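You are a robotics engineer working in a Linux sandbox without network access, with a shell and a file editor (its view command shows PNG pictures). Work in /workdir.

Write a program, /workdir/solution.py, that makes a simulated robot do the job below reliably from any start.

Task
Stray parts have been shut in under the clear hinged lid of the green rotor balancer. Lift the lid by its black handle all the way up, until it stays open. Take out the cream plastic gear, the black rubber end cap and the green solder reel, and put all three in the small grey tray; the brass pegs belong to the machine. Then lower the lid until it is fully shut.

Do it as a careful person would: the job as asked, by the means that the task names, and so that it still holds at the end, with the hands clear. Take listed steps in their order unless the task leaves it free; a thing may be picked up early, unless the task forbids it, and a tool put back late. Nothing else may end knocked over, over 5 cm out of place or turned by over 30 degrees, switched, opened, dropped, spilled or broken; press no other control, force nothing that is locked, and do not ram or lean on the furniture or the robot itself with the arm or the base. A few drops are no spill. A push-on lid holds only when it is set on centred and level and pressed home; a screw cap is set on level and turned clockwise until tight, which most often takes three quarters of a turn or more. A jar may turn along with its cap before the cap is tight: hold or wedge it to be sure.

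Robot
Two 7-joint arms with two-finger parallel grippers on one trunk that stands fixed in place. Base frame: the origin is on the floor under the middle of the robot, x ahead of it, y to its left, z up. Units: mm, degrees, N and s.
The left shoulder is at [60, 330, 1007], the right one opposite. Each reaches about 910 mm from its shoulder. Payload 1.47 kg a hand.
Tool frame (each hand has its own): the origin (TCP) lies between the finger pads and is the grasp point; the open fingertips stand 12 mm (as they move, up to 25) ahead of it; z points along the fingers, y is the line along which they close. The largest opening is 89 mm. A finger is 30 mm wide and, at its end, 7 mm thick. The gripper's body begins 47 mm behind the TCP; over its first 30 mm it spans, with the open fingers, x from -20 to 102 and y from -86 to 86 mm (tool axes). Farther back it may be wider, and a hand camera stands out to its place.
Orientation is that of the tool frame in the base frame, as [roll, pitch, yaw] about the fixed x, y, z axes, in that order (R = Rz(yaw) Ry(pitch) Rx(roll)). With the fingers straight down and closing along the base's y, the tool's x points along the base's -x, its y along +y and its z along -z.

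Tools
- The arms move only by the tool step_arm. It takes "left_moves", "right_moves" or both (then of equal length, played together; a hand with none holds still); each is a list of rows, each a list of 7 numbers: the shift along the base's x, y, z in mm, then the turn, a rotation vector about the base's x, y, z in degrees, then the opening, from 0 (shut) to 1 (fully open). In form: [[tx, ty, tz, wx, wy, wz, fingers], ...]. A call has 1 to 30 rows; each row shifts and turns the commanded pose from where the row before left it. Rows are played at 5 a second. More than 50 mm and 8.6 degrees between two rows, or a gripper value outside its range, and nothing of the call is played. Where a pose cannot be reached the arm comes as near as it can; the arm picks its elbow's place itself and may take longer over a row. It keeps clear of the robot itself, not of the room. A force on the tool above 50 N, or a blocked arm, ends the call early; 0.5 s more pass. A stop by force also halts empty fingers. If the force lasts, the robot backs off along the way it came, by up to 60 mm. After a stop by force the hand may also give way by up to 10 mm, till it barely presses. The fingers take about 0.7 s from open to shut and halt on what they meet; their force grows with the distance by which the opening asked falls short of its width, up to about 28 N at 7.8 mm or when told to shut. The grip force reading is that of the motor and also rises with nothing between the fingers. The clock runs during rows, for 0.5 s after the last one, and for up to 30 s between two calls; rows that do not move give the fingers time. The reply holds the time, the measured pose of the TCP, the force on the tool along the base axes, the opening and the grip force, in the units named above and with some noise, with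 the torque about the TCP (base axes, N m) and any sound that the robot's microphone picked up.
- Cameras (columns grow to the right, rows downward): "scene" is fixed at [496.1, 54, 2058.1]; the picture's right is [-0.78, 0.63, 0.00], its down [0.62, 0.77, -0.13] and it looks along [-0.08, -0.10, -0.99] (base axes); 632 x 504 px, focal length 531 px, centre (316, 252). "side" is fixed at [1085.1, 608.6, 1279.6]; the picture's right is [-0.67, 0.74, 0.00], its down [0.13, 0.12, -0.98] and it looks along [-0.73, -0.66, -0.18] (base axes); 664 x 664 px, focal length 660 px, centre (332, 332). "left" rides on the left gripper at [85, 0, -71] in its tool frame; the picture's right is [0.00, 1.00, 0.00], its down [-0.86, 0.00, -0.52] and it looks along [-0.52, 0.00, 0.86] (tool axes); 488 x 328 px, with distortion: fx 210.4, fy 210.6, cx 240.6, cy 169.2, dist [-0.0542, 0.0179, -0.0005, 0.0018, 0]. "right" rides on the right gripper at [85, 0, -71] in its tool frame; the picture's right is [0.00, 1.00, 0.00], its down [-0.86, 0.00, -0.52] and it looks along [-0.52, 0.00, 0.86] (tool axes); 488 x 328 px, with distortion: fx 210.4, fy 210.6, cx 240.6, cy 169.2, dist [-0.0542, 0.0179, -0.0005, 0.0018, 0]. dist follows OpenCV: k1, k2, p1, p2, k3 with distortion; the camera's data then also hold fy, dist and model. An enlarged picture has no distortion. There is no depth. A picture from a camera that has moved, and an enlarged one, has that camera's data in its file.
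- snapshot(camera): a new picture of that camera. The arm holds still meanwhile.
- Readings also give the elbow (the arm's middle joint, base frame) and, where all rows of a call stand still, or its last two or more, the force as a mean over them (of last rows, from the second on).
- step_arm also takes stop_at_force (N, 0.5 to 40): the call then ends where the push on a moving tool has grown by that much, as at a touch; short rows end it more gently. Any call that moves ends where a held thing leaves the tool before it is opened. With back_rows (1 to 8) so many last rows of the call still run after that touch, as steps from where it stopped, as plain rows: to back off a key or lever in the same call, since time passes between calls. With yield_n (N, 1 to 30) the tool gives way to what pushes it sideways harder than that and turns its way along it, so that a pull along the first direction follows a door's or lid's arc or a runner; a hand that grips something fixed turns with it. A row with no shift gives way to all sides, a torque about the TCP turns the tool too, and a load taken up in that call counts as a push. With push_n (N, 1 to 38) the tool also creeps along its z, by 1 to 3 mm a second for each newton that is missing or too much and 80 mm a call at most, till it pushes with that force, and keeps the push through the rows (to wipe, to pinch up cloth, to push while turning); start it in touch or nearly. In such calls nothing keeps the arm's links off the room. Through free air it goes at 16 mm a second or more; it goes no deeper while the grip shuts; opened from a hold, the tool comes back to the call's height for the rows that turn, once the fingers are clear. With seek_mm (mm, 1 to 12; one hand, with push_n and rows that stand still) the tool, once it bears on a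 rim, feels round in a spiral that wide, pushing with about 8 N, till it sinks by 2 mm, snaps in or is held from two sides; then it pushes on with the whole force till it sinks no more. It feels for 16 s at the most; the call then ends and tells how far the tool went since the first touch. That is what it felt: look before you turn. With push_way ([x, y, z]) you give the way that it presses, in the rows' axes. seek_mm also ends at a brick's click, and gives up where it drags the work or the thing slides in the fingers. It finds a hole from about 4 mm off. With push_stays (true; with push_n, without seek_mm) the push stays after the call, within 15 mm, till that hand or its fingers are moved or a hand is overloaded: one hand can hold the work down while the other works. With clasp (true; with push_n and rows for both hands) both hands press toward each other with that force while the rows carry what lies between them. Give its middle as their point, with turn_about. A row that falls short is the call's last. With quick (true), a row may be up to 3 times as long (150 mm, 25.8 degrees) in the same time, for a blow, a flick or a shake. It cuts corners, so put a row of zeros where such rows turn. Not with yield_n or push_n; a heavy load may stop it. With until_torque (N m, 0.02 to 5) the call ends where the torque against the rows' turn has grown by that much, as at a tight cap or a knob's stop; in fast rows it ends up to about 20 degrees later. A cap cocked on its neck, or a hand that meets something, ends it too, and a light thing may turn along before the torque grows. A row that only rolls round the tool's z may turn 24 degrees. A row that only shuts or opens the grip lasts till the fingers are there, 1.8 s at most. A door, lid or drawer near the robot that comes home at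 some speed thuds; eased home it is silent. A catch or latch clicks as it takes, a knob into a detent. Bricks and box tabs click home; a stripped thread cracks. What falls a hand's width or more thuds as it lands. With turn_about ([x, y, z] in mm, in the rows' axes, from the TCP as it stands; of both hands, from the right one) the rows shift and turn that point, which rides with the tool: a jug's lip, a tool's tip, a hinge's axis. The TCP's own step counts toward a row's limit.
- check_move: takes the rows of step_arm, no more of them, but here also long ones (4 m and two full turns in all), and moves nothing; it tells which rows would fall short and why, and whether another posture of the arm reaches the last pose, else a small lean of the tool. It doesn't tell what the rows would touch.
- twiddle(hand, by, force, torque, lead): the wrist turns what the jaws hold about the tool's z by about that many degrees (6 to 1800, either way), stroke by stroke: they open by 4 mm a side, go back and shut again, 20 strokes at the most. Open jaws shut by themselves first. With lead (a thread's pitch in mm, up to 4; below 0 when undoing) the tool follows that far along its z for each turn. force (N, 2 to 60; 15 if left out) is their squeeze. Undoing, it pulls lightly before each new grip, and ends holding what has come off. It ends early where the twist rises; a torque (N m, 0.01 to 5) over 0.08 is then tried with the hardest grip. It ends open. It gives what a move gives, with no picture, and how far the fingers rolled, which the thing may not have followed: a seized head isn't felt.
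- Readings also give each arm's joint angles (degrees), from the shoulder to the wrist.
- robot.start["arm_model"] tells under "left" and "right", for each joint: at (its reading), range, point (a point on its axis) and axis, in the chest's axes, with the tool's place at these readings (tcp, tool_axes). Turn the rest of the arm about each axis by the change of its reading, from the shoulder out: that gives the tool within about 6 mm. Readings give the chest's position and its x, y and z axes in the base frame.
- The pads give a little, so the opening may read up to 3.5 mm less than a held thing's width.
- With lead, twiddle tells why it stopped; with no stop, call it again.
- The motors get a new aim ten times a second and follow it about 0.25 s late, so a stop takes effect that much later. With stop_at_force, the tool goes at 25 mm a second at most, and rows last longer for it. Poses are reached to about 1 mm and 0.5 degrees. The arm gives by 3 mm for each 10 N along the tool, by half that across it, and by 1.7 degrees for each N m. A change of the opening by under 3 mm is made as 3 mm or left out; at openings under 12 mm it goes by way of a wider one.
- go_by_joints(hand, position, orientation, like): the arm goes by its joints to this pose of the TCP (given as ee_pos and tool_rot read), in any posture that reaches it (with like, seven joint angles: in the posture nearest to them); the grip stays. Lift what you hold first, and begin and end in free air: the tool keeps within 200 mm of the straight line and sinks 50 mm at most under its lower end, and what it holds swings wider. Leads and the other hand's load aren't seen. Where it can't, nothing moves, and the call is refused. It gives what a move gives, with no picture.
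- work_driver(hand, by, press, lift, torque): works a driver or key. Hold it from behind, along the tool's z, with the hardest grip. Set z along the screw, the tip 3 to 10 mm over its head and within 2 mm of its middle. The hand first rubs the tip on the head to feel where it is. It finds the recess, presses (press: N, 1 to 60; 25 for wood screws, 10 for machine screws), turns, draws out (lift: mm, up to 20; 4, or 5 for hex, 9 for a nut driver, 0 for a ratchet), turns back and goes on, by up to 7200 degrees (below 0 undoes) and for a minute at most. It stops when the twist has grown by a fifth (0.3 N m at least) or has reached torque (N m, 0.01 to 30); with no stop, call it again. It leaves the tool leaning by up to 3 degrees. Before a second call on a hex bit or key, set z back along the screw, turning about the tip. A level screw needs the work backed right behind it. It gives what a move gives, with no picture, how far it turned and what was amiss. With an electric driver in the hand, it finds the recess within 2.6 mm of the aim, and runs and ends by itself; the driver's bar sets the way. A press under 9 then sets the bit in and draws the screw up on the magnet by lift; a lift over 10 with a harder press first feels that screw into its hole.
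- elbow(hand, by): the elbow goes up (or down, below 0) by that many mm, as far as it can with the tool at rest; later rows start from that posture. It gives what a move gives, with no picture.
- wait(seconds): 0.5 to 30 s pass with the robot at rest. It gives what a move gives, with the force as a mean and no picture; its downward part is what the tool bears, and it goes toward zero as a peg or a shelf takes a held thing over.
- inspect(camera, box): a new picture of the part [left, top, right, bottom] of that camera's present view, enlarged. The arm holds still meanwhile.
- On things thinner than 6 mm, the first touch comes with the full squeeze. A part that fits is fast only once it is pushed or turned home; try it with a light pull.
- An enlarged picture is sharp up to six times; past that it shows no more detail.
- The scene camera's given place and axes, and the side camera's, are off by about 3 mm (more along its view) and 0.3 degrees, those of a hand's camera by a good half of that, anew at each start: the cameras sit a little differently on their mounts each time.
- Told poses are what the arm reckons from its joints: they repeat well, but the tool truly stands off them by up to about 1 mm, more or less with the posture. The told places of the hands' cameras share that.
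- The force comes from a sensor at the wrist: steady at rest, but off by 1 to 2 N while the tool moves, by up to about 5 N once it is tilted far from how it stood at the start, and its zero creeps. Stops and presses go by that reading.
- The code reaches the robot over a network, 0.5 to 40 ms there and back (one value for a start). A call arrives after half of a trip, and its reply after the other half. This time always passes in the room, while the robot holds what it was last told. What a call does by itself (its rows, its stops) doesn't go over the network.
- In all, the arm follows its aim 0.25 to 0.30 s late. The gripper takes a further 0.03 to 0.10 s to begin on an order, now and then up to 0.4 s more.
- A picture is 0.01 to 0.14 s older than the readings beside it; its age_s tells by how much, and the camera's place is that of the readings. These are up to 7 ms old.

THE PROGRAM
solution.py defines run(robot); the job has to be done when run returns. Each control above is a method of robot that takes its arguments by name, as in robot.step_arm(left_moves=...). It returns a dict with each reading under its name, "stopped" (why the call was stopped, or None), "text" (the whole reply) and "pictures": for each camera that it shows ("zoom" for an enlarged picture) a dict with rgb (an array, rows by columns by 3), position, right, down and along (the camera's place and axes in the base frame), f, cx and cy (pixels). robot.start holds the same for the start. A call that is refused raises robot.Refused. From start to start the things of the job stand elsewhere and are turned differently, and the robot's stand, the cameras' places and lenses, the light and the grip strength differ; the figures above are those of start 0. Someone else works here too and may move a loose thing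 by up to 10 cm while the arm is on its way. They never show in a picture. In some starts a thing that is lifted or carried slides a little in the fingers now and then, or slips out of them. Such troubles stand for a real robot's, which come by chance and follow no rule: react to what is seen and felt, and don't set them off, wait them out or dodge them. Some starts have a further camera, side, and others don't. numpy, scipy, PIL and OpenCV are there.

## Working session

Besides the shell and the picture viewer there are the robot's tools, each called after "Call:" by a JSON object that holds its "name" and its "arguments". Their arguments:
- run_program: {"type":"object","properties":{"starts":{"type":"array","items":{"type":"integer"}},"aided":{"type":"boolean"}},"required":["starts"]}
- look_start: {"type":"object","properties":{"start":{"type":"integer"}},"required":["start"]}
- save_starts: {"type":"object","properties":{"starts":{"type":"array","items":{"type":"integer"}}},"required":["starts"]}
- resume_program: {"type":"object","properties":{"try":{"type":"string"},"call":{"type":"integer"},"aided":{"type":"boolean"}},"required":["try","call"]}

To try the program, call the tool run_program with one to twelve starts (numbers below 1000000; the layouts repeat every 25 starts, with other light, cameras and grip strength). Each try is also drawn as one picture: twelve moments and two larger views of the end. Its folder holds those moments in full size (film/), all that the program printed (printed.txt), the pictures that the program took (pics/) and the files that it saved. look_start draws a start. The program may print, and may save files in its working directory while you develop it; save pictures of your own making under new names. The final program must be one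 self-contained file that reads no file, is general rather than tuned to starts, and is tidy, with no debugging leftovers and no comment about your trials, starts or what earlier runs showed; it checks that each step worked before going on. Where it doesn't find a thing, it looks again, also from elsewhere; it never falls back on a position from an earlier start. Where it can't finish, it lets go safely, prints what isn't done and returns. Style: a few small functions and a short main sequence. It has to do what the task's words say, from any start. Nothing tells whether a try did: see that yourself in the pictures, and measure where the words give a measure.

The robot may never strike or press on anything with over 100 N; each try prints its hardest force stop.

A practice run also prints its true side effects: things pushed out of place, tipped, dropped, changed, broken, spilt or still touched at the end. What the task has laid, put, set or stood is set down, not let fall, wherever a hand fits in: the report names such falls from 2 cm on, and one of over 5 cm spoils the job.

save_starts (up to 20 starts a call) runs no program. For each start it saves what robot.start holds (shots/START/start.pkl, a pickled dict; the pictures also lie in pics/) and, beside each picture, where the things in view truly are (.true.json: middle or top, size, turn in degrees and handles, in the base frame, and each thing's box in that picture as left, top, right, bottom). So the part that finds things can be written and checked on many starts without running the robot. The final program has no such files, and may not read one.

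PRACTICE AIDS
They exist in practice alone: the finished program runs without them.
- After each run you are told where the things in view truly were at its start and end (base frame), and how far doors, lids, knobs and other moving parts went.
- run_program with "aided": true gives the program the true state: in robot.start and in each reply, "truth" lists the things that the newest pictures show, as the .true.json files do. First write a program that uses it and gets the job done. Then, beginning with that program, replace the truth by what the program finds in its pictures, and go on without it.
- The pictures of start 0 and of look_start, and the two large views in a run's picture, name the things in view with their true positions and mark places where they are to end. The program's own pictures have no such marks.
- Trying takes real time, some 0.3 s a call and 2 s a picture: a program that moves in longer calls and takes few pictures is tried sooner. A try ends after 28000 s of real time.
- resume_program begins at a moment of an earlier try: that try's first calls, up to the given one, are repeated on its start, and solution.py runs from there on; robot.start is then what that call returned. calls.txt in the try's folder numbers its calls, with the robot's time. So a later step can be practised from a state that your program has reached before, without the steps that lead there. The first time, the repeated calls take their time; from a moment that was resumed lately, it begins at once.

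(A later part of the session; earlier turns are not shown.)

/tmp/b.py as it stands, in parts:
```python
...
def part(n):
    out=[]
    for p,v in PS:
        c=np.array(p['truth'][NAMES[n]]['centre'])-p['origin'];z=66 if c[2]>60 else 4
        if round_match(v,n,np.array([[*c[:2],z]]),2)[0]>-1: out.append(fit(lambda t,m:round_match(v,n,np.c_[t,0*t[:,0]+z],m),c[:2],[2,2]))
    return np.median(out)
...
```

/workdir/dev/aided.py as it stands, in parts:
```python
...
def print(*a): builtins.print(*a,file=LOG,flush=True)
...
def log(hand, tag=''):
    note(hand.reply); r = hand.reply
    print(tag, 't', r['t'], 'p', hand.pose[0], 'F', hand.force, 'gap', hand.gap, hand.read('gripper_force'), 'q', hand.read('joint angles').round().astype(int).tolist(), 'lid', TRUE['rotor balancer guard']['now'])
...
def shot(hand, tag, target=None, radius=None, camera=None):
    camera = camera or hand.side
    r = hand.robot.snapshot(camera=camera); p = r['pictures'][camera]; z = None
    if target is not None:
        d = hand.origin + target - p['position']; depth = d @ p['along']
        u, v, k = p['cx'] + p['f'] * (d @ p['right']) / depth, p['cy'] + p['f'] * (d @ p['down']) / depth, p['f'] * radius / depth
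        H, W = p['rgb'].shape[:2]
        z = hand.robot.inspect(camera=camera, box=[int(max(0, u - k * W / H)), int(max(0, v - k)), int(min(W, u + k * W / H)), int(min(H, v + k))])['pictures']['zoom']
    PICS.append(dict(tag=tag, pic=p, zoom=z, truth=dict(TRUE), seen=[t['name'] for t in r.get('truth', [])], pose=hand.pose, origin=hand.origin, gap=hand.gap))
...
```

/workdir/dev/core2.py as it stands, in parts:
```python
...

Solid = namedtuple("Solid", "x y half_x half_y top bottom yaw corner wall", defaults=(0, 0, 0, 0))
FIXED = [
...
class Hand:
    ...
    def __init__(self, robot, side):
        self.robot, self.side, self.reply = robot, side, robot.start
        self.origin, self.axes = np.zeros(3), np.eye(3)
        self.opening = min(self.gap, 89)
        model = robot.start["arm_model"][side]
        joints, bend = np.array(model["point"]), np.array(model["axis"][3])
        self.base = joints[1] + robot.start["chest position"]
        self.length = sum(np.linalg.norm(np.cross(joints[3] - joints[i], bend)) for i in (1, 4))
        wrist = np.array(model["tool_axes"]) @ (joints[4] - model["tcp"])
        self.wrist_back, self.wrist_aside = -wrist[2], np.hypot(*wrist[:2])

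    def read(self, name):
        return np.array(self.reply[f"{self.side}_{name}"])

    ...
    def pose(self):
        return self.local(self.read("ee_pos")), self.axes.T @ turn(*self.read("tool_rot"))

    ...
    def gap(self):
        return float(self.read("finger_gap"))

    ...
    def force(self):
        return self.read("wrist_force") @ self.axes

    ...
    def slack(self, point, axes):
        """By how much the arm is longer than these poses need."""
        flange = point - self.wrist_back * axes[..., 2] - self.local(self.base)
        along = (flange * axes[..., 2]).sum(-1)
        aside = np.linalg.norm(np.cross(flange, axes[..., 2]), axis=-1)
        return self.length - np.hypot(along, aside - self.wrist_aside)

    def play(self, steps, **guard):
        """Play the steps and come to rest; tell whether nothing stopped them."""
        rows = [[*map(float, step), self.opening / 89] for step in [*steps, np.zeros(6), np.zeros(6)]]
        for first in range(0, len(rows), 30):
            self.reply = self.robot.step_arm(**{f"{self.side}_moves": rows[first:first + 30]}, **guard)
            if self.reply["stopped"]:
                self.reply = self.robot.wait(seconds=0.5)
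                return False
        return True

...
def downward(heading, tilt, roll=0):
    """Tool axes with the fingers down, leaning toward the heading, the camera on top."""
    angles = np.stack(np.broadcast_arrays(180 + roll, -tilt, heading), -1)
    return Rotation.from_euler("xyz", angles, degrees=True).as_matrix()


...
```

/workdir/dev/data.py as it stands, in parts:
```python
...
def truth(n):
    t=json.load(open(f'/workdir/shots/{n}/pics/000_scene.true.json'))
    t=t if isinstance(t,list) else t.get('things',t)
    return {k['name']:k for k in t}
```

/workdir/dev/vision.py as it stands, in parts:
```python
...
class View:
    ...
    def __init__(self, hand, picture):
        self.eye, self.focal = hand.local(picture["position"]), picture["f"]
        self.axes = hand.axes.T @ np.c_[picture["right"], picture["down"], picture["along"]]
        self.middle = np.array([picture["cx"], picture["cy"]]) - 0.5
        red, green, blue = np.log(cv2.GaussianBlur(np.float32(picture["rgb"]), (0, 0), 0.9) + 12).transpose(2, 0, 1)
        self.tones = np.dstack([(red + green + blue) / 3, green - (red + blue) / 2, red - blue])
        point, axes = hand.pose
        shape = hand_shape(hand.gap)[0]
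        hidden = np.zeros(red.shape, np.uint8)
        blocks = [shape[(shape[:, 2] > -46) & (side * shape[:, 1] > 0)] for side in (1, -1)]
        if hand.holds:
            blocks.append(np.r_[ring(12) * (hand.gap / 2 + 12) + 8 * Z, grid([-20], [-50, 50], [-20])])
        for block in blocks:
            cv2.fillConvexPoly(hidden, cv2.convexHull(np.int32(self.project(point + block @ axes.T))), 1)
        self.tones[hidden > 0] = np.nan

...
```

```bash
cd /workdir && cat > dev/main.py <<'E'
"""Open the rotor balancer's lid, put the stray parts in the tray and shut the lid again."""
import itertools
from collections import namedtuple

import cv2
import numpy as np
from scipy.ndimage import map_coordinates
from scipy.spatial.transform import Rotation

X, Y, Z = np.eye(3)

# Sizes are in mm and places in the machine's frame: its origin is on the bench under the
# middle of the shut lid's handle, x points toward the hinge and z up.
BAR, BAR_LENGTH, BAR_RADIUS = np.array([0, 0, 105.]), 114, 6
LIP, HINGE, WIDE_OPEN = np.array([40, 0, 53.]), np.array([434, 0, 216.]), 95
DISC, PEG_CIRCLE, HUB_RADIUS = np.array([218, 0, 66.]), 95, 11
TRAY_HALF, TRAY_CORNER, TRAY_BAND, TRAY_RIM, TRAY_FLOOR = np.array([101, 76.]), 30, 10.5, 50, 4
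PARTS = ("gear", "cap", "reel")
SIZES = {"gear": (23.5, 12), "cap": (12.5, 18), "reel": (27.5, 30), "pegs": (6, 20)}  # radius, height
BENCH_HEIGHT, TRAVEL_HEIGHT = 800, 150

# How much a pixel's lightness, greenness and warmth speak for a thing rather than its background.
TONES = {"handle": (-2, -10, 0), "tray": (4, -10, 0), "pegs": (0, 0, 3),
         "gear": (8, 0, 42), "cap": (-2.5, -1, 0), "reel": (0, 8, 0)}
SURE = 0.52

# An upright prism with a rounded rectangle for its outline; hollow if it has a wall.
Solid = namedtuple("Solid", "x y half_x half_y top bottom yaw corner wall", defaults=(0, 0, 0, 0))
BENCH = Solid(160, 200, 260, 400, 0)
FLOORS = [Solid(240, 0, 200, 180, 50), Solid(*DISC[:2], 128, 128, DISC[2], corner=128)]
FIXED = FLOORS + [
    Solid(245, 171, 193, 9, 100), Solid(245, -171, 193, 9, 100),  # side walls
    Solid(420, 171, 20, 9, 220), Solid(420, -171, 20, 9, 220),  # hinge posts
    Solid(380, 178, 65, 5, 700, 205), Solid(380, -178, 65, 5, 700, 205), Solid(445, 0, 20, 180, 700),  # open lid
    Solid(240, -330, 165, 128, 195), Solid(420, 372, 140, 108, 150), Solid(178, 640, 140, 140, 50),  # neighbours
]
LOOKOUTS = [DISC, (80, 330, 0), (50, 0, 50), (30, 200, 0), (200, 250, 0), (40, 450, 0), (-20, -100, 0)]


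class Trouble(Exception):
    """A step did not work, and trying again did not help."""


# ---------------------------------------------------------------- geometry

def turn(x=0, y=0, z=0):
    return Rotation.from_euler("xyz", np.stack(np.broadcast_arrays(x, y, z), -1), degrees=True).as_matrix()


def unit(v):
    return v / np.linalg.norm(v, axis=-1, keepdims=True)


def heading_of(v):
    return np.degrees(np.arctan2(v[1], v[0]))


def span(low, high, step):
    return np.linspace(low, high, int(np.ceil(abs(high - low) / step)) + 1)


def grid(*axes):
    return np.stack(np.meshgrid(*axes, indexing="ij"), -1).reshape(-1, len(axes))


def ring(count):
    return turn(z=np.arange(count) * 360 / count) @ X


def downward(heading, tilt, roll=0):
    """Tool axes with the fingers down, leaning toward the heading, the camera on top."""
    return turn(180 + roll, -tilt, heading)


def backed(pose, by):
    return pose[0] - by * pose[1][:, 2], pose[1]


def raised(pose, by):
    return pose[0] + by * Z, pose[1]


def outline(points, solid):
    """Distance, seen from above, from the solid's outline; below zero inside it."""
    c, s = np.cos(np.radians(solid.yaw)), np.sin(np.radians(solid.yaw))
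    x, y = points[..., 0] - solid.x, points[..., 1] - solid.y
    u = abs(c * x + s * y) - solid.half_x + solid.corner
    v = abs(c * y - s * x) - solid.half_y + solid.corner
    return np.hypot(u.clip(0), v.clip(0)) + np.maximum(u, v).clip(None, 0) - solid.corner


def distance(points, solids):
    nearest = np.full(points.shape[:-1], np.inf)
    for solid in solids:
        flat = outline(points, solid)
        if solid.wall:
            flat = abs(flat + solid.wall / 2) - solid.wall / 2
        high = np.maximum(points[..., 2] - solid.top, solid.bottom - points[..., 2])
        nearest = np.minimum(nearest, np.hypot(flat.clip(0), high.clip(0)) + np.maximum(flat, high).clip(None, 0))
    return nearest


def fingertip(gap):
    """How far the fingertips stand ahead of the tool's origin."""
    return np.interp(gap, [0, 35, 60, 89], [25.5, 25, 21.5, 12.5])


def finger_shape(gap):
    """Points on both fingers and their links, in tool axes."""
    tip, y = fingertip(gap), gap / 2
    knuckle = [0, np.interp(gap, [0, 35, 89], [54, 69, 86]), np.interp(gap, [0, 35, 89], [-38, -46, -68])]
    link = np.linspace([0, y + 18, tip - 42], knuckle, 6)
    finger = np.r_[grid(span(-15, 15, 5), [y, y + 7], [tip, tip - 8, tip - 18, tip - 30]),
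                   grid([-8, 0, 8], [y + 13.5], [tip - 8, tip - 18, tip - 30, tip - 40]), link + 8 * X, link - 8 * X]
    return np.array([finger, finger * [1, -1, 1]])


def clearance(points, axes, gap, solids):
    """The room that the hand has at each of these poses; its body wants 6 mm more than its fingers."""
    body = np.r_[grid([-20, 0, 20], span(-51, 51, 17), [-47, -80]), grid([-55], [-17, 17], [-85, -125]),
                 grid([78, 95, 110], [-15, 15], [-66, -95]), grid([-40, 0, 40], [-45, 0, 45], [-150, -210, -280])]
    shape = np.concatenate([*finger_shape(gap), body])
    return (distance(points[:, None] + shape @ axes.transpose(0, 2, 1), solids) - 6 * (shape[:, 2] < -46)).min(1)


# ---------------------------------------------------------------- the arm

class Hand:
    """One arm with its camera. A pose is (point, axes) in the frame that origin and axes give."""

    def __init__(self, robot, side):
        self.robot, self.side, self.reply = robot, side, robot.start
        self.origin, self.axes, self.lens_offset = np.zeros(3), np.eye(3), np.zeros(3)
        self.opening = 89
        model = robot.start["arm_model"][side]
        joints, bend = np.array(model["point"]), np.array(model["axis"][3])
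        self.base = joints[1] + robot.start["chest position"]
        self.length = sum(np.linalg.norm(np.cross(joints[3] - joints[i], bend)) for i in (1, 4))
        wrist = np.array(model["tool_axes"]) @ (joints[4] - model["tcp"])
        self.wrist_back, self.wrist_aside = -wrist[2], np.hypot(*wrist[:2])

    def read(self, name):
        return np.array(self.reply[f"{self.side}_{name}"])

    def local(self, point):
        return (point - self.origin) @ self.axes

    @property
    def pose(self):
        return self.local(self.read("ee_pos")), self.axes.T @ turn(*self.read("tool_rot"))

    @property
    def shoulder(self):
        return self.local(self.base)

    @property
    def gap(self):
        return float(self.read("finger_gap"))

    @property
    def holds(self):
        return self.opening == 0 and self.gap > 2.5

    def slack(self, point, axes):
        """By how much the arm is longer than these poses need."""
        flange = point - self.wrist_back * axes[..., 2] - self.shoulder
        along = (flange * axes[..., 2]).sum(-1)
        aside = np.linalg.norm(np.cross(flange, axes[..., 2]), axis=-1)
        return self.length - np.hypot(along, aside - self.wrist_aside)

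    def play(self, steps, **guard):
        """Play the steps and come to rest; tell whether nothing stopped them."""
        rows = [[*map(float, step), self.opening / 89] for step in [*steps, np.zeros(6), np.zeros(6)]]
        for first in range(0, len(rows), 30):
            self.reply = self.robot.step_arm(**{f"{self.side}_moves": rows[first:first + 30]}, **guard)
            if self.reply["stopped"]:
                self.reply = self.robot.wait(seconds=0.5)
                return False
        return True

    def move(self, *poses, step=35, start=None, **guard):
        steps = []
        for (p, a), (q, b) in itertools.pairwise([start or self.pose, *poses]):
            spin = Rotation.from_matrix(b @ a.T).as_rotvec(degrees=True)
            count = int(max(np.linalg.norm(q - p) / step, np.linalg.norm(spin) / 7)) + 1
            steps += [np.r_[self.axes @ (q - p), self.axes @ spin] / count] * count
        return self.play(steps, **guard)

    def grip(self, opening):
        self.opening = min(float(opening), 89)
        self.play([np.zeros(6)])

    def look(self, target, radius):
        """An enlarged view of what lies round the target."""
        wide = View(self, self.robot.snapshot(camera=self.side)["pictures"][self.side])
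        corners = wide.project(target + radius * np.array([[-1.5, -1, 0], [1.5, 1, 0]]) @ wide.axes.T)
        box = np.clip(corners, 0, wide.tones.shape[1::-1]).astype(int)
        if (box[1] - box[0]).min() < 30:
            box = np.array([(0, 0), wide.tones.shape[1::-1]])
        return View(self, self.robot.inspect(camera=self.side, box=box.ravel().tolist())["pictures"]["zoom"])


# ---------------------------------------------------------------- seeing

class View:
    """A picture from a hand's camera, without the pixels that the fingers and their load hide."""

    def __init__(self, hand, picture):
        point, axes = hand.pose
        self.eye = hand.local(picture["position"]) + axes @ hand.lens_offset
        self.axes = hand.axes.T @ np.c_[picture["right"], picture["down"], picture["along"]]
        self.focal, self.middle = picture["f"], np.array([picture["cx"], picture["cy"]]) - 0.5
        red, green, blue = np.log(cv2.GaussianBlur(np.float32(picture["rgb"]), (0, 0), 0.9) + 12).transpose(2, 0, 1)
        self.tones = np.dstack([(red + green + blue) / 3, green - (red + blue) / 2, red - blue])
        hidden = np.zeros(red.shape, np.uint8)
        load = [ring(12) * (hand.gap / 2 + 4) + 10 * Z] if hand.holds else []
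        for block in [*finger_shape(hand.gap), *load]:
            cv2.fillConvexPoly(hidden, cv2.convexHull(np.int32(self.project(point + block @ axes.T))), 1)
        self.tones[hidden > 0] = np.nan

    def project(self, points):
        local = (points - self.eye) @ self.axes
        return self.middle + self.focal * local[..., :2] / local[..., 2:].clip(1)

    def match(self, thing, edges, normals, margin):
        """Up to 1: how clearly and evenly the thing's colour ends at these edges; -1 if too few are in view."""
        pixels = self.project(np.array([edges - margin * normals, edges + margin * normals]))
        inside, outside = map_coordinates(self.tones @ TONES[thing], pixels.T[::-1], order=1, cval=np.nan).T
        step = np.ma.masked_invalid(np.tanh(inside - outside))
        return np.where(step.mask.mean(-1) < 0.4, (step.mean(-1) - step.std(-1) / 2).filled(-1), -1)


def search(score, guess, reach, step):
    """The values within reach of the guess that score best on ever finer grids, and their score."""
    step = np.array(step, float)
    tries = guess + grid(*(span(-r, r, s) for r, s in zip(reach, step)))
    for margin in (4.5, 3, 2, 1.3, 1):
        scores = np.concatenate([score(some, margin) for some in np.array_split(tries, len(tries) // 5000 + 1)])
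        best = tries[np.argsort(-scores)[:20]]
        step /= 2
        nudges = grid(*([-s, 0, s] for s in step * np.sign(reach)))
        tries = np.unique(np.concatenate(best[:, None] + nudges), axis=0)
    return best[0], score(best[:1], 3)[0]


def handle_match(view, middles, axes, margin):
    """Match the sides of the bar and its posts, and the bar's ends."""
    back = axes.transpose(0, 2, 1)
    core = middles[:, None] + np.r_[grid([0], span(-40, 40, 16), [0]), grid([14, 26], [-51, 51], [0])] @ back
    sides = unit(np.cross(np.repeat([Y, X], [6, 4], 0) @ back, core - view.eye))
    ends = np.array([Y, Y, -Y, -Y]) @ back
    edges = [core + BAR_RADIUS * sides, core - BAR_RADIUS * sides, middles[:, None] + BAR_LENGTH / 2 * ends]
    return view.match("handle", np.concatenate(edges, 1), np.concatenate([sides, -sides, ends], 1), margin)


def tray_match(view, tries, margin):
    """Match both edges of the rim, for tries of (x, y, yaw)."""
    sides, corners = np.repeat(ring(4), 5, 0), ring(8)[1::2]
    core = np.r_[sides + np.cross(Z, sides) * np.tile(span(-1, 1, 0.5), 4)[:, None], np.sign(corners)]
    core, normals = core * [*(TRAY_HALF - TRAY_CORNER), 0] + TRAY_RIM * Z, np.r_[sides, corners]
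    edges = np.r_[core + TRAY_CORNER * normals, core + (TRAY_CORNER - TRAY_BAND) * normals]
    back = turn(z=-tries[:, 2])
    return view.match("tray", tries[:, None] * [1, 1, 0] + edges @ back, np.r_[normals, -normals] @ back, margin)


def round_match(view, thing, feet, margin):
    """Match the silhouettes of upright cylinders, for tries of one or more feet each."""
    (radius, height), normals = SIZES[thing], np.tile(ring(24), (feet.shape[1], 1))
    edges = np.repeat(feet, 24, 1) + radius * normals
    edges[..., 2] += height * (((view.eye - edges) * normals).sum(-1) < 0)
    if thing == "gear":
        edges = np.concatenate([edges, feet + HUB_RADIUS * ring(12) + height * Z], 1)
        normals = np.r_[normals, -ring(12)]
    return view.match(thing, edges, normals, margin)


def peg_feet(angles):
    return DISC + PEG_CIRCLE * ring(3) @ turn(z=-angles)


def post(foot, radius, height):
    return Solid(*foot[:2], radius, radius, foot[2] + height, corner=radius)


class Scene:
    """Where things were last seen, and which of them have been seen since anything was touched."""

    def __init__(self):
        self.places = {name: DISC for name in PARTS} | {"tray": np.array(LOOKOUTS[1])}
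        self.trays, self.pegs, self.parts, self.fresh = [], [], {}, set()

    def solids(self, without):
        return FIXED + self.trays + self.pegs + [solid for name, solid in self.parts.items() if name != without]

    def in_tray(self, name):
        return outline(self.places[name], self.trays[0]) < -TRAY_BAND

    def resting(self, places):
        """The points on the surfaces under these places."""
        heights = [solid.top * (outline(places, solid) < 0) for solid in FLOORS]
        heights += [TRAY_FLOOR * (outline(places, tray) < 0) for tray in self.trays]
        return np.c_[places, np.max(heights, 0)]

    def part_match(self, view, name, places, margin):
        feet = self.resting(places)[:, None]
        sight = feet + SIZES[name][1] * Z + unit(view.eye - feet) * span(0, 200, 20)[:, None]
        possible = (distance(sight, FIXED + self.trays).min(1) > 2) & (outline(places, BENCH) < 0)
        return np.where(possible, round_match(view, name, feet, margin), -1)

    def notice(self, view, spot):
        """Take in whatever the view shows round the spot."""
        (x, y, yaw), score = search(lambda t, m: tray_match(view, t, m), spot * [1, 1, 0], [200, 200, 90], [8, 8, 6])
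        if score > SURE:
            self.places["tray"] = np.array([x, y, 0])
            self.trays = [Solid(x, y, *TRAY_HALF, TRAY_RIM, yaw=yaw, corner=TRAY_CORNER, wall=14)]
            self.fresh.add("tray")
        (angle,), score = search(lambda t, m: round_match(view, "pegs", peg_feet(t[:, 0]), m), [0], [60], [2])
        if score > SURE / 2:
            self.pegs = [post(foot, SIZES["pegs"][0] + 1.5, SIZES["pegs"][1] + 1) for foot in peg_feet(angle)]
        for name in PARTS:
            place, score = search(lambda t, m: self.part_match(view, name, t, m), spot[:2], [280, 280], [5, 5])
            if score > SURE:
                self.places[name] = self.resting(place[None])[0]
                self.parts[name] = post(self.places[name], SIZES[name][0] + 0.5, SIZES[name][1] + 3)
                self.fresh.add(name)


def find_machine(hand):
    """Set the hand's frame on the machine. Views from four sides also tell how the lens sits on the hand."""
    def sight(spot, radius, reach):
        view = hand.look(spot, radius)
        found, score = search(lambda t, m: handle_match(view, t[:, :3], turn(z=t[:, 3]), m),
                              np.r_[spot, 0], reach, [6, 8, 12, 6])
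        return view, found, score

    for y in (-100, 150, -350):
        spot = np.array([450, y, BENCH_HEIGHT]) + BAR
        hand.move((spot + [-120, 0, 320], downward(180, 0)))
        _, found, score = sight(spot, 200, [200, 300, 0, 24])
        if score > SURE:
            break
    else:
        raise Trouble("the lid's handle is nowhere to be seen")
    hand.origin, hand.axes = found[:3] - BAR, turn(z=found[3])
    equations, yaws = [np.eye(3, 7, 3) / 4], []
    for angles in ((180, 0), (90, 0), (0, 25), (90, 0, -45)):
        hand.move(backed((BAR, downward(*angles)), 150))
        view, found, score = sight(BAR, 75, [24, 24, 24, 6])
        if score > SURE:
            ray = unit(found[:3] - view.eye)
            equations.append((np.eye(3) - np.outer(ray, ray)) @ np.c_[np.eye(3), -hand.pose[1], view.eye])
            yaws.append(found[3])
    if len(yaws) < 3:
        raise Trouble("the lid's handle can't be made out from close by")
    equations = np.concatenate(equations)
    middle, hand.lens_offset = np.linalg.lstsq(equations[:, :6], equations[:, 6], rcond=None)[0].reshape(2, 3)
    hand.origin, hand.axes = hand.origin + hand.axes @ (middle - BAR), hand.axes @ turn(z=np.mean(yaws))


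# ---------------------------------------------------------------- the lid

def on_lid(point, angle):
    return HINGE + turn(y=angle) @ (point - HINGE)


def lid_pose(point, angle, pitch, short):
    """The tool pitched down, its jaws one above the other, this far short of a point of the lid."""
    return backed((on_lid(point, angle), turn(y=pitch) @ np.c_[Y, Z, X]), short)


def bar_grip(angle):
    return lid_pose(BAR - 22 * Y, angle, max(np.interp(angle, [0, 50, 85], [40, 25, 8]), angle - 78), 10)


def bar_push(angle):
    """Shut fingertips against the handle reach farther than a grip on it."""
    return lid_pose(BAR - 34 * Y, angle, np.interp(angle, [89, WIDE_OPEN], [8, -2]), fingertip(0) + BAR_RADIUS)


def lip_grip(angle):
    """The lid's front edge stays within reach where the handle does not."""
    return lid_pose(LIP - 22 * Y, angle, angle - 90, 6)


def farthest(hand, pose_at):
    return next((a for a in span(WIDE_OPEN + 1.5, 0, 0.1) if hand.slack(*pose_at(a)) > 1.5), 0)


def swing(hand, pose_at, start, end, step, **guard):
    """Follow the lid's arc in stages, giving way to what pushes across it; tell about where it ended."""
    for a, b in itertools.pairwise(span(start, end, 8)):
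        way, force = unit(pose_at(a + 0.1)[0] - pose_at(a)[0]), hand.read("wrist_force") @ hand.axes
        give = 0.12 * (force - way * (force @ way))
        path = [pose_at(angle) for angle in span(a, b, step)]
        path = [(point + give * i / (len(path) - 1), axes) for i, (point, axes) in enumerate(path)]
        if not hand.move(*path[1:], start=path[0], **guard) or (pose_at is not bar_push and not hand.holds):
            return min(span(a, b, 0.5), key=lambda angle: np.linalg.norm(pose_at(angle)[0] - hand.pose[0]))
    return end


def lid_angle(hand, about):
    """Look at the handle, which should be at about this angle, and tell how far open the lid is."""
    def match(tries, margin):
        axes = turn(y=tries[:, 0])
        return handle_match(view, HINGE + axes @ (BAR - HINGE) * tries[:, 1:], axes, margin)

    hand.opening = 89
    for back, radius in ((90, 90), (130, 300)):
        hand.move(backed(bar_grip(min(about, 90)), back))
        view = hand.look(on_lid(BAR, about), radius)
        (angle, _), score = search(match, [WIDE_OPEN / 2, 1], [50, 0.006], [0.5, 0.006])
        if score > SURE:
            return angle
    raise Trouble("the lid's handle has gone out of sight")


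def work_lid(hand, pose_at, start, end):
    """Move the lid, gently into its stop if the end lies that near one; tell the angle that it then has."""
    pushing = pose_at is bar_push
    start -= pushing
    hand.grip(0 if pushing else 26)
    hand.move(backed(pose_at(start), 45))
    if hand.move(pose_at(start), step=5, stop_at_force=7):
        hand.grip(0)
        if pushing or (hand.holds and hand.gap < 2 * BAR_RADIUS + 3):
            near = np.clip(end, min(1.5, start), max(WIDE_OPEN - 1.5, start))
            start = swing(hand, pose_at, start, near, 2 if pose_at is bar_grip else 1)
            if start == near:
                start = swing(hand, pose_at, near, end, 0.2, stop_at_force=10)
    if not pushing:
        hand.grip(26)
    hand.move(backed(hand.pose, 50))
    return lid_angle(hand, np.clip(start, 0, WIDE_OPEN))


def grip_limit(hand):
    """The widest angle at which the handle can be held."""
    top = farthest(hand, bar_grip)
    return top if top > WIDE_OPEN + 0.5 else min(top - 1, 90)


def open_lid(hand):
    angle, limit, end = 0, grip_limit(hand), farthest(hand, bar_push)
    for _ in range(5):
        if angle < limit - 2 or limit > WIDE_OPEN:
            angle = work_lid(hand, bar_grip, min(angle, WIDE_OPEN), limit)
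        else:
            angle = work_lid(hand, bar_push, angle, end)
        if angle > min(end, WIDE_OPEN) - 1.2:
            return angle
    raise Trouble(f"the lid stays at {angle:.0f} degrees")


def shut_lid(hand, angle):
    angle, limit = lid_angle(hand, angle), grip_limit(hand)
    for _ in range(5):
        if angle > limit + 0.8:
            angle = work_lid(hand, lip_grip, angle, limit - 0.5)
        else:
            angle = work_lid(hand, bar_grip, angle, -1.5)
        if angle < 0.7:
            return
    raise Trouble(f"the lid stays open by {angle:.0f} degrees")


# ---------------------------------------------------------------- the parts

BEFORE_LID = np.array([60, -10, 480.]), bar_grip(50)[1]
GATE = np.array([120, 70, TRAVEL_HEIGHT + 10.]), downward(45, 28)


def hover(hand, point, axes):
    """Where the hand comes from, and looks from, on its way down to these poses."""
    rise = np.maximum(80, TRAVEL_HEIGHT - point[..., 2:])
    return point + rise * Z - 35 * unit((point - hand.shoulder) * [1, 1, 0]), axes


def travel(hand, pose):
    """Go to a pose at travelling height or above, past the open lid's side where that is in the way."""
    point = hand.pose[0]
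    way = [hover(hand, *hand.pose)] if point[2] < TRAVEL_HEIGHT - 10 else []
    if (point[1] > 130) != (pose[0][1] > 130) and max(point[0], pose[0][0]) > 170:
        way.append(GATE)
    return hand.move(*way, pose)


def locate(hand, scene, thing):
    """Make sure of a thing's place: look where it was, and then all round."""
    for tilt, spot in itertools.product((35, 55, 20), [scene.places[thing], *np.array(LOOKOUTS)]):
        if thing in scene.fresh:
            return
        travel(hand, backed((spot, downward(heading_of(spot - hand.shoulder) + 25, tilt)), 210 + 2 * abs(tilt - 35)))
        scene.notice(hand.look(spot, 160), spot)
    if thing not in scene.fresh:
        raise Trouble(f"the {thing} is nowhere to be seen")


def rise_from(foot):
    """How far the hand goes straight up and down over a thing, to clear what stands round it."""
    return 35 if foot[2] > TRAY_RIM - 1 else 62


def in_reach(hand, points, axes, rise):
    return np.minimum(hand.slack(points + rise * Z, axes), hand.slack(*hover(hand, points, axes))) > 6


def plan_grasp(hand, scene, name):
    """The pose and opening that leave the fingers most room beside the part."""
    radius, foot = SIZES[name][0], scene.places[name]
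    rolls = [-16, -8, 0, 8, 16] if name == "cap" else [0]
    swivel, tilt, roll, shift = grid(span(-100, 100, 8), span(5, 35, 5), rolls, [-5, 0, 5]).T
    heading = heading_of(foot - hand.shoulder) + swivel
    axes, tip = downward(heading, tilt, roll), fingertip(2 * radius)
    points = foot + turn(z=heading) @ X * (shift + 0.2 * tilt)[:, None] - tip * axes[:, :, 2]
    points[:, 2] = foot[2] + 2 - (axes[:, 2] @ grid([-15, 15], [-radius - 7, radius + 7], [tip]).T).min(1)
    cost = 0.012 * abs(swivel) + 0.06 * abs(tilt - 20) + 0.2 * abs(roll) + 0.2 * abs(shift)
    ok = in_reach(hand, points, axes, rise_from(foot))
    if not ok.any():
        raise Trouble(f"the {name} is out of reach")
    points, axes, spares = points[ok], axes[ok], (8, 5)
    solids = [solid for solid in scene.solids(name) if solid.top > foot[2] + 1]
    shut = clearance(points, axes, 2 * radius, solids)
    rooms = [np.minimum(shut, clearance(points, axes, 2 * (radius + s), solids)).clip(None, s - 1) for s in spares]
    which, i = divmod((rooms - cost[ok]).argmax(), len(points))
    return (points[i], axes[i]), 2 * (radius + spares[which])


def plan_place(hand, scene, name, axes, held):
    """The pose that stands the part, whose foot is at held in the tool, in the tray and leaves room for more."""
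    radius, tray, middle = SIZES[name][0], scene.trays[0], scene.places["tray"]
    solids = [solid for solid in scene.solids(name) if outline(middle, solid) < 250]
    spots = middle + grid(span(-72, 72, 6), span(-48, 48, 6), [TRAY_FLOOR]) @ turn(z=-tray.yaw)
    free = distance(spots, solids) - radius
    index, swivel, lean = grid(np.flatnonzero(free > 1), span(-90, 90, 10), [0, 8, 16]).T
    spots, free = spots[index.astype(int)], free[index.astype(int)]
    axes = turn(z=heading_of(middle - hand.shoulder) - heading_of(axes[:, 0]) + swivel) @ axes @ turn(y=lean)
    points = spots - axes @ held
    ok = in_reach(hand, points, axes, rise_from(middle))
    if not ok.any():
        raise Trouble("the tray is out of reach")
    room = np.minimum(free[ok], clearance(points[ok], axes[ok], 2 * radius + 8, solids)).clip(None, 6)
    lengthwise = turn(z=tray.yaw) @ X
    far = (spots - middle) @ lengthwise * np.sign(lengthwise @ (middle - hand.shoulder))
    i = (room + (0.06 * far * (name != PARTS[-1]) - 0.006 * abs(swivel) - 0.12 * lean)[ok]).argmax()
    return points[ok][i], axes[ok][i]


def touch_down(hand, pose, rise):
    """Come down gently on the pose until something touches; tell how far above it that was."""
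    if hand.move(raised(pose, rise), raised(pose, 6), step=5, stop_at_force=6):
        hand.move(raised(pose, -10), step=1, stop_at_force=3)
    return hand.pose[0][2] - pose[0][2]


def pick(hand, scene, name):
    """Take the part after a close look; tell the pose of the grasp, or None if it missed."""
    foot, (radius, _) = scene.places[name], SIZES[name]
    pose, _ = plan_grasp(hand, scene, name)
    travel(hand, hover(hand, *pose))
    scene.fresh.discard(name)
    scene.notice(hand.look(foot, 80), foot)
    if name not in scene.fresh or np.linalg.norm(scene.places[name] - foot) > 15:
        return None
    pose, hand.opening = plan_grasp(hand, scene, name)
    scene.fresh.clear()
    if travel(hand, hover(hand, *pose)) and touch_down(hand, pose, rise_from(foot)) < 3:
        hand.move(raised(hand.pose, 2.5 + fingertip(2 * radius) - fingertip(hand.gap)))
        opening = hand.opening
        hand.grip(0)
        pose = hand.pose
        if radius < hand.gap < 2 * radius + 5 and hand.move(raised(pose, rise_from(foot)), step=10) and hand.holds:
            return pose
        hand.grip(opening)
    withdraw(hand, pose, rise_from(foot))
    return None


def withdraw(hand, pose, rise):
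    hand.move(raised(pose, rise), step=12)
    if not hand.holds:
        hand.opening = 89
    hand.move(hover(hand, *pose))


def set_down(hand, name, pose, rise):
    """Stand the held part down at the pose and let go, unless something else is in the way."""
    if travel(hand, hover(hand, *pose)) and hand.holds:
        if touch_down(hand, pose, rise) < 15 and hand.holds:
            hand.move(raised(hand.pose, 1))
            hand.grip(2 * SIZES[name][0] + 8)
        withdraw(hand, pose, rise)


def put(hand, scene, name, grasp):
    """Put the held part in the tray, or else back where it was."""
    foot = scene.places[name]
    held = (foot - grasp[0]) @ grasp[1] * [1, 0, 1]
    scene.parts.pop(name)
    try:
        for _ in range(3):
            locate(hand, scene, "tray")
            if hand.holds:
                set_down(hand, name, plan_place(hand, scene, name, grasp[1], held), rise_from(scene.places["tray"]))
            scene.fresh.clear()
            if not hand.holds:
                return
        raise Trouble(f"the {name} finds no place in the tray")
    except Trouble:
        set_down(hand, name, grasp, rise_from(foot))
        raise


def stow(hand, scene, name):
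    """Work on the part until it is seen in the tray."""
    for attempt in range(7):
        hand.opening = 89
        locate(hand, scene, "tray")
        locate(hand, scene, name)
        if scene.in_tray(name):
            return
        grasp = attempt < 6 and pick(hand, scene, name)
        if grasp:
            put(hand, scene, name, grasp)
    raise Trouble(f"the {name} can't be taken hold of")


def clear_machine(hand):
    """Stow the parts and then check them all once more; tell what went wrong."""
    scene, troubles = Scene(), {}
    hand.move(BEFORE_LID)
    for name in PARTS * 2:
        try:
            stow(hand, scene, name)
            troubles.pop(name, None)
        except Trouble as trouble:
            troubles[name] = f"the {name} is not in the tray: {trouble}"
    travel(hand, GATE)
    hand.move(BEFORE_LID)
    return list(troubles.values())


def run(robot):
    idle, hand = Hand(robot, "left"), Hand(robot, "right")
    idle.move((idle.pose[0] + [-100, 250, 60], idle.pose[1]))
    try:
        find_machine(hand)
        angle = open_lid(hand)
        for trouble in clear_machine(hand):
            print("Not done:", trouble)
        shut_lid(hand, angle)
        hand.move(raised(hand.pose, 100))
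    except Trouble as trouble:
        print("Not done:", trouble)
E
cat > dev/spy.py <<'E'


# ======== development logging ========
import pickle, builtins
np.set_printoptions(precision=1, suppress=True, linewidth=220)
TRUE, PICS, LOG = {}, [], open('log.txt', 'w')
NAMES = {"reel": "solder reel", "gear": "nylon planet gear", "cap": "axle end cap", "tray": "parts tray"}
def say(*a): builtins.print(*a, file=LOG, flush=True)
def note(reply):
    for t in reply.get('truth', []): TRUE[t['name']] = t
class Spy:
    def __init__(s, robot): s.r = robot; s.start = robot.start; s.Refused = robot.Refused; s.n = 0
    def __getattr__(s, n):
        def f(**k):
            r = getattr(s.r, n)(**k); note(r); s.n += 1
            if n == 'inspect': s.zoom = r['pictures']['zoom']
            extra = [l[:150] for l in r['text'].split('\n') if not l.startswith(('t:', 'left_', 'right_', 'chest', 'right joints', 'left joints')) and 'as much as was asked' not in l]
            if n in ('step_arm', 'wait') and extra: say('   !', s.n, extra)
            return r
        return f
def state(hand):
    return f"#{hand.robot.n} t {hand.reply['t']} p {hand.pose[0]} F {hand.read('wrist_force')} gap {hand.gap} q {hand.read('joint angles').round().astype(int).tolist()} lid {TRUE.get('rotor balancer guard', {}).get('now')}"
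def true(hand, n):
    t = TRUE.get(NAMES[n]); return (hand.local(np.array(t['centre'])), t.get('tilt')) if t else (np.full(3, np.nan), None)
HAND = []
def wrap(name):
    f = globals()[name]
    def g(hand, *a, **k):
        try: r = f(hand, *a, **k)
        except Trouble as e: say(name, 'TROUBLE', e, state(hand)); raise
        args = [getattr(x, '__name__', x) if not isinstance(x, float) else round(float(x), 1) for x in a if isinstance(x, (str, int, float)) or callable(x)]
        res = round(float(r), 1) if isinstance(r, (float, int)) else (r is not None)
        if name == 'find_machine' and TRUE: res = f"origin err {hand.origin - (np.array(TRUE['rotor balancer guard']['pivot']) - HINGE)} yaw {heading_of(hand.axes[:, 0]):.2f} lens {hand.lens_offset}"
        if name in ('pick', 'set_down'): res = f"{res} true {true(hand, [x for x in a if isinstance(x, str)][0])}"
        say(name, args, '->', res, state(hand)); return r
    globals()[name] = g
for n in 'find_machine swing lid_angle pick touch_down set_down'.split(): wrap(n)
_look, _notice, _search, SC = Hand.look, Scene.notice, search, []
def search(*a):
    r = _search(*a); SC.append(round(float(r[1]), 2)); return r
def look(hand, target, radius):
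    HAND[:] = [hand]
    if SC: say('   scores', SC); SC.clear()
    v = _look(hand, target, radius)
    PICS.append(dict(tag=f'r{radius}', pic=None, zoom=hand.robot.zoom, truth=dict(TRUE), pose=hand.pose, origin=hand.origin, axes=hand.axes, lens=hand.lens_offset, gap=hand.gap, holds=hand.holds, target=np.array(target)))
    return v
def notice(scene, view, spot):
    _notice(scene, view, spot); hand = HAND[0]
    say(f'   pic {len(PICS) - 1} #{hand.robot.n} at', spot, 'tray/pegs/gear/cap/reel', SC, *[f"{n} {scene.places[n]} err {(scene.places[n] - true(hand, n)[0])[:2]}" for n, s in zip(('tray', '', *PARTS), SC) if n and s > SURE]); SC.clear()
Hand.look, Scene.notice = look, notice
_run = run
def run(robot):
    note(robot.start)
    try: _run(Spy(robot))
    finally: say('   scores', SC); pickle.dump(PICS, open('pics.pkl', 'wb'))
E
cat > dev/test_plan.py <<'E'
import sys,pickle,time; sys.path.insert(0,'/workdir/dev')
import main; from main import *; from data import *
np.set_printoptions(precision=1,suppress=True,linewidth=200)
exec(sys.argv[1] if len(sys.argv)>1 else '')
class R: start=pickle.load(open('/workdir/shots/0/start.pkl','rb'))
for n in range(15):
    T=truth(n);h=Hand(R,'right');h.origin=np.array(T['rotor balancer guard']['pivot'])-HINGE
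    s=Scene();c=h.local(np.array(T['parts tray']['centre']));s.places['tray']=c*[1,1,0]
    s.trays=[Solid(*c[:2],*TRAY_HALF,TRAY_RIM,yaw=T['parts tray']['yaw'],corner=TRAY_CORNER,wall=14)]
    s.pegs=[post(f,7.5,21) for f in peg_feet(30.)]
    def setp(k,f): s.places[k]=f;s.parts[k]=post(f,SIZES[k][0]+.5,SIZES[k][1]+3)
    for k in PARTS: setp(k,np.r_[h.local(np.array(T[NAMES[k]]['centre']))[:2],66])
    out=[];t0=time.time()
    for k in main.PARTS:
        (p,a),op=plan_grasp(h,s,k);so=[q for q in s.solids(k) if q.top>67]
        r1=min(clearance(p[None],a[None],g,so)[0] for g in (op,2*SIZES[k][0]))
        held=(s.places[k]-p)@a*[1,0,1]
        q,b=plan_place(h,s,k,a,held);f=q+b@held
        r2=min(clearance(q[None],b[None],2*SIZES[k][0]+8,s.solids(k))[0],distance(f,s.solids(k))-SIZES[k][0])
        mid=(q+62*Z+hover(h,q,b)[0])/2;r3=clearance(mid[None],b[None],2*SIZES[k][0]+8,s.solids(k))[0]
        lean=np.degrees(np.arccos(min(1,(b@a.T)[2,2])))
        setp(k,f);out.append(f"{k} grasp {r1:4.1f} place {r2:4.1f} way {r3:3.0f} lean {lean:2.0f} {((f-c)@turn(z=s.trays[0].yaw))[:2].round()}")
    print(n,*out,round(time.time()-t0),sep=' | ')
E
python dev/test_plan.py
```

```text
0 | gear grasp 18.8 place  7.0 way  47 lean  0 [-54.  -0.] | cap grasp 25.6 place  5.9 way  59 lean  0 [-18.  24.] | reel grasp  9.8 place  9.6 way  48 lean  0 [ 18. -24.] | 3
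1 | gear grasp  8.1 place  7.7 way  33 lean  8 [-24.   0.] | cap grasp  8.8 place  6.0 way  49 lean  0 [24.  6.] | reel grasp 23.5 place -5.9 way  48 lean  0 [ 54. -24.] | 2
2 | gear grasp  9.6 place  8.1 way  47 lean  0 [54. -0.] | cap grasp 19.3 place  7.1 way  61 lean  0 [ 12. -24.] | reel grasp  9.4 place  8.3 way  51 lean  0 [-24.  12.] | 2
3 | gear grasp  7.8 place  6.9 way  49 lean  0 [54. -6.] | cap grasp 17.9 place  6.1 way  47 lean  0 [12.  6.] | reel grasp 24.3 place 10.1 way  51 lean  0 [-30. -24.] | 3
4 | gear grasp 34.4 place  9.4 way  49 lean  0 [54. -0.] | cap grasp 24.6 place  6.3 way  52 lean  0 [6. 0.] | reel grasp 20.6 place  7.9 way  39 lean  0 [-42.  -6.] | 2
5 | gear grasp  7.9 place  7.6 way  50 lean  0 [-42.  -0.] | cap grasp 15.2 place  5.8 way  46 lean  0 [ 0. 12.] | reel grasp 16.6 place  6.2 way  48 lean  0 [48. -6.] | 2
6 | gear grasp  9.0 place  6.1 way  50 lean  0 [54. -6.] | cap grasp  6.7 place  6.4 way  52 lean  0 [12. 12.] | reel grasp 24.2 place  8.1 way  48 lean  0 [-48.   0.] | 2
7 | gear grasp  8.3 place  9.5 way  47 lean  0 [54.  0.] | cap grasp 28.0 place  6.1 way  56 lean  0 [ 18. -24.] | reel grasp 18.7 place  6.3 way  14 lean  0 [-42. -12.] | 4
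8 | gear grasp 28.1 place  6.3 way  48 lean  0 [-54.   0.] | cap grasp  7.7 place  5.9 way  46 lean  0 [-12.  12.] | reel grasp 34.6 place  6.4 way  54 lean  0 [ 18. -24.] | 2
9 | gear grasp 16.0 place  9.5 way  47 lean  0 [-54.   0.] | cap grasp  7.4 place  6.8 way  60 lean  0 [-18.  24.] | reel grasp 36.2 place  8.9 way  48 lean  0 [ 18. -24.] | 2
10 | gear grasp  9.1 place  7.1 way  54 lean  0 [-54. -12.] | cap grasp  7.5 place  8.6 way  48 lean  0 [-12.   6.] | reel grasp  9.4 place  6.4 way  48 lean  0 [36.  0.] | 2
11 | gear grasp 14.4 place  6.2 way  50 lean  0 [54.  0.] | cap grasp  6.2 place  5.9 way  48 lean  0 [ 12. -12.] | reel grasp 10.5 place  6.4 way  48 lean  0 [-42.   0.] | 3
12 | gear grasp 23.6 place  6.2 way  49 lean  0 [-54.  -6.] | cap grasp 11.2 place  6.3 way  47 lean  0 [-12.   6.] | reel grasp 27.6 place  6.4 way  54 lean  0 [ 24. -24.] | 2
13 | gear grasp  7.5 place  6.7 way  51 lean  0 [54. -6.] | cap grasp  8.1 place  7.2 way  59 lean  0 [6. 0.] | reel grasp 28.7 place  6.0 way  49 lean  0 [-48.  -6.] | 2
14 | gear grasp  7.8 place  6.8 way  50 lean  0 [-42. -18.] | cap grasp 28.3 place  7.4 way  45 lean  0 [-36.  30.] | reel grasp 22.3 place  8.4 way  50 lean  0 [24. -6.] | 3
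```

```bash
cd /workdir && python - <<'E'
s=open('/workdir/dev/main.py').read()
a=s.index('def plan_place');b=s.index('def touch_down')
s=s[:a]+'''def plan_place(hand, scene, name, axes, held):
    """The pose that stands the part, whose foot is at held in the tool, in the tray and leaves room for more."""
    radius, middle = SIZES[name][0], scene.places["tray"]
    solids = [solid for solid in scene.solids(name) if outline(middle, solid) < 250]
    spots = middle + grid(span(-72, 72, 6), span(-48, 48, 6), [TRAY_FLOOR]) @ turn(z=-scene.trays[0].yaw)
    free = distance(spots, solids)
    index, swivel, lean = grid(np.flatnonzero(free > radius), span(-90, 90, 10), [0, 8, 16, 24]).T
    axes = turn(z=heading_of(middle - hand.shoulder) - heading_of(axes[:, 0]) + swivel) @ axes @ turn(y=lean)
    points = spots[index.astype(int)] - axes @ held
    ok = in_reach(hand, points, axes, rise_from(middle))
    if not ok.any():
        raise Trouble("the tray is out of reach")
    index, points, axes = index[ok].astype(int), points[ok], axes[ok]
    room = np.minimum(free[index] - radius, clearance(points, axes, 2 * radius + 8, solids)).clip(None, 6)
    roomy = spots[np.unique(index[(free[index] > 38) & (lean[ok] < 20)])]
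    spared = (np.linalg.norm(spots[:, None] - roomy, axis=2) > radius + 42).sum(1)
    i = (room + 6 * (spared / (spared.max() + 1))[index] - (0.006 * abs(swivel) + 0.12 * lean)[ok]).argmax()
    return points[i], axes[i]


'''+s[b:]
open('/workdir/dev/main.py','w').write(s)
s=open('/workdir/dev/test_plan.py').read()
s=s.replace("for n in range(15):\n    T=truth(n);","rng=np.random.default_rng(0)\nfor n in list(range(15))*(1+2*(len(sys.argv)>2)):\n    T=truth(n);")
s=s.replace("s=Scene();c=h.local(np.array(T['parts tray']['centre']));","""s=Scene();c=c0=h.local(np.array(T['parts tray']['centre']))
    while len(sys.argv)>2:
        c=c0+turn(z=rng.uniform(0,360))@X*rng.uniform(50,100);T['parts tray']['yaw']=rng.uniform(0,180)
        rim=c+grid([-85,0,85],[-62,0,62],[0])@turn(z=-T['parts tray']['yaw'])
        if distance(rim,FIXED).min()>16 and rim[:,0].min()>-90: break
    """).replace("print(n,*out,round(time.time()-t0),sep=' | ')","print(n,c[:2].round(),*out,sep=' | ')").replace('{k} grasp {r1:4.1f} place','{k}')
open('/workdir/dev/test_plan.py','w').write(s)
E
python dev/test_plan.py > /tmp/o1 & python dev/test_plan.py "" r > /tmp/o2; wait; cat /tmp/o1; grep -E "(gear|cap|reel) +(-|[0-2]\.)|way +(-|[0-5] )|lean (16|24)" /tmp/o2; wc -l /tmp/o2
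```

```text
0 | [184. 331.] | gear  7.0 way  49 lean  0 [-54.  12.] | cap  3.3 way  45 lean  0 [-48. -30.] | reel  8.3 way  48 lean  0 [ 18. -24.]
1 | [198. 288.] | gear  7.0 way  45 lean  0 [54. -0.] | cap  6.8 way  56 lean  0 [ 18. -24.] | reel  4.6 way  42 lean 16 [-30.  -6.]
2 | [ 72. 366.] | gear  8.1 way  47 lean  0 [54. -0.] | cap  6.8 way  60 lean  0 [  6. -36.] | reel  6.4 way  52 lean  0 [-24.   0.]
3 | [124. 312.] | gear  6.9 way  51 lean  0 [ 54. -12.] | cap  3.3 way  45 lean  0 [48. 30.] | reel  7.5 way  51 lean  0 [-24. -24.]
4 | [ 25. 300.] | gear  6.1 way  54 lean  0 [ 54. -12.] | cap  5.5 way  45 lean  0 [36. 36.] | reel  8.2 way  43 lean  0 [-30. -12.]
5 | [ 84. 307.] | gear  6.1 way  47 lean  0 [54. -6.] | cap  6.0 way  58 lean  0 [ 12. -24.] | reel  6.3 way  48 lean  0 [-36.  18.]
6 | [ -1. 402.] | gear  6.1 way  50 lean  0 [54. -6.] | cap  6.2 way  53 lean  0 [ 6. 30.] | reel  8.1 way  48 lean  0 [-48.   0.]
7 | [173. 283.] | gear  9.5 way  42 lean  0 [54. -6.] | cap  4.9 way  45 lean  0 [12. 36.] | reel  6.2 way  31 lean  0 [-18. -24.]
8 | [ 43. 353.] | gear  6.3 way  52 lean  0 [-54. -12.] | cap  4.4 way  45 lean  0 [-36.  30.] | reel  6.2 way  53 lean  0 [18. -6.]
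9 | [ 25. 363.] | gear  6.8 way  51 lean  0 [54. 12.] | cap  4.7 way  45 lean  0 [ 36. -36.] | reel  6.7 way  48 lean  0 [-30. -24.]
10 | [ 20. 373.] | gear  7.1 way  54 lean  0 [-54. -12.] | cap  4.1 way  45 lean  0 [-36.  30.] | reel  9.7 way  53 lean  0 [ 18. -12.]
11 | [148. 311.] | gear  6.2 way  54 lean  0 [54. 12.] | cap  4.5 way  36 lean  0 [ 30. -30.] | reel  6.4 way  48 lean  0 [-42.   0.]
12 | [  5. 396.] | gear  6.2 way  49 lean  0 [-54.  -6.] | cap  6.4 way  45 lean  0 [-6. 30.] | reel  7.6 way  51 lean  0 [ 24. -24.]
13 | [ 55. 350.] | gear  6.6 way  47 lean  0 [-54.  -6.] | cap  4.7 way  46 lean  0 [-36.  36.] | reel  6.0 way  50 lean  0 [ 6. -6.]
14 | [157. 325.] | gear  6.6 way  48 lean  0 [54. -6.] | cap  5.5 way  46 lean  0 [24. 24.] | reel  6.9 way  55 lean  0 [-36. -18.]
1 | [179. 365.] | gear  6.8 way  49 lean  8 [-24.  -6.] | cap  2.1 way  45 lean  0 [-42.  30.] | reel  0.4 way  37 lean 24 [ 30. -18.]
5 | [148. 332.] | gear  6.1 way  47 lean  0 [-54.  -6.] | cap  6.1 way  53 lean  8 [-12. -24.] | reel  1.5 way  49 lean 24 [36. -6.]
5 | [140. 286.] | gear  6.7 way  53 lean  8 [ 48. -12.] | cap  7.4 way  45 lean  0 [ 6. 30.] | reel  1.3 way  32 lean  0 [-48.  -6.]
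45 /tmp/o2
```

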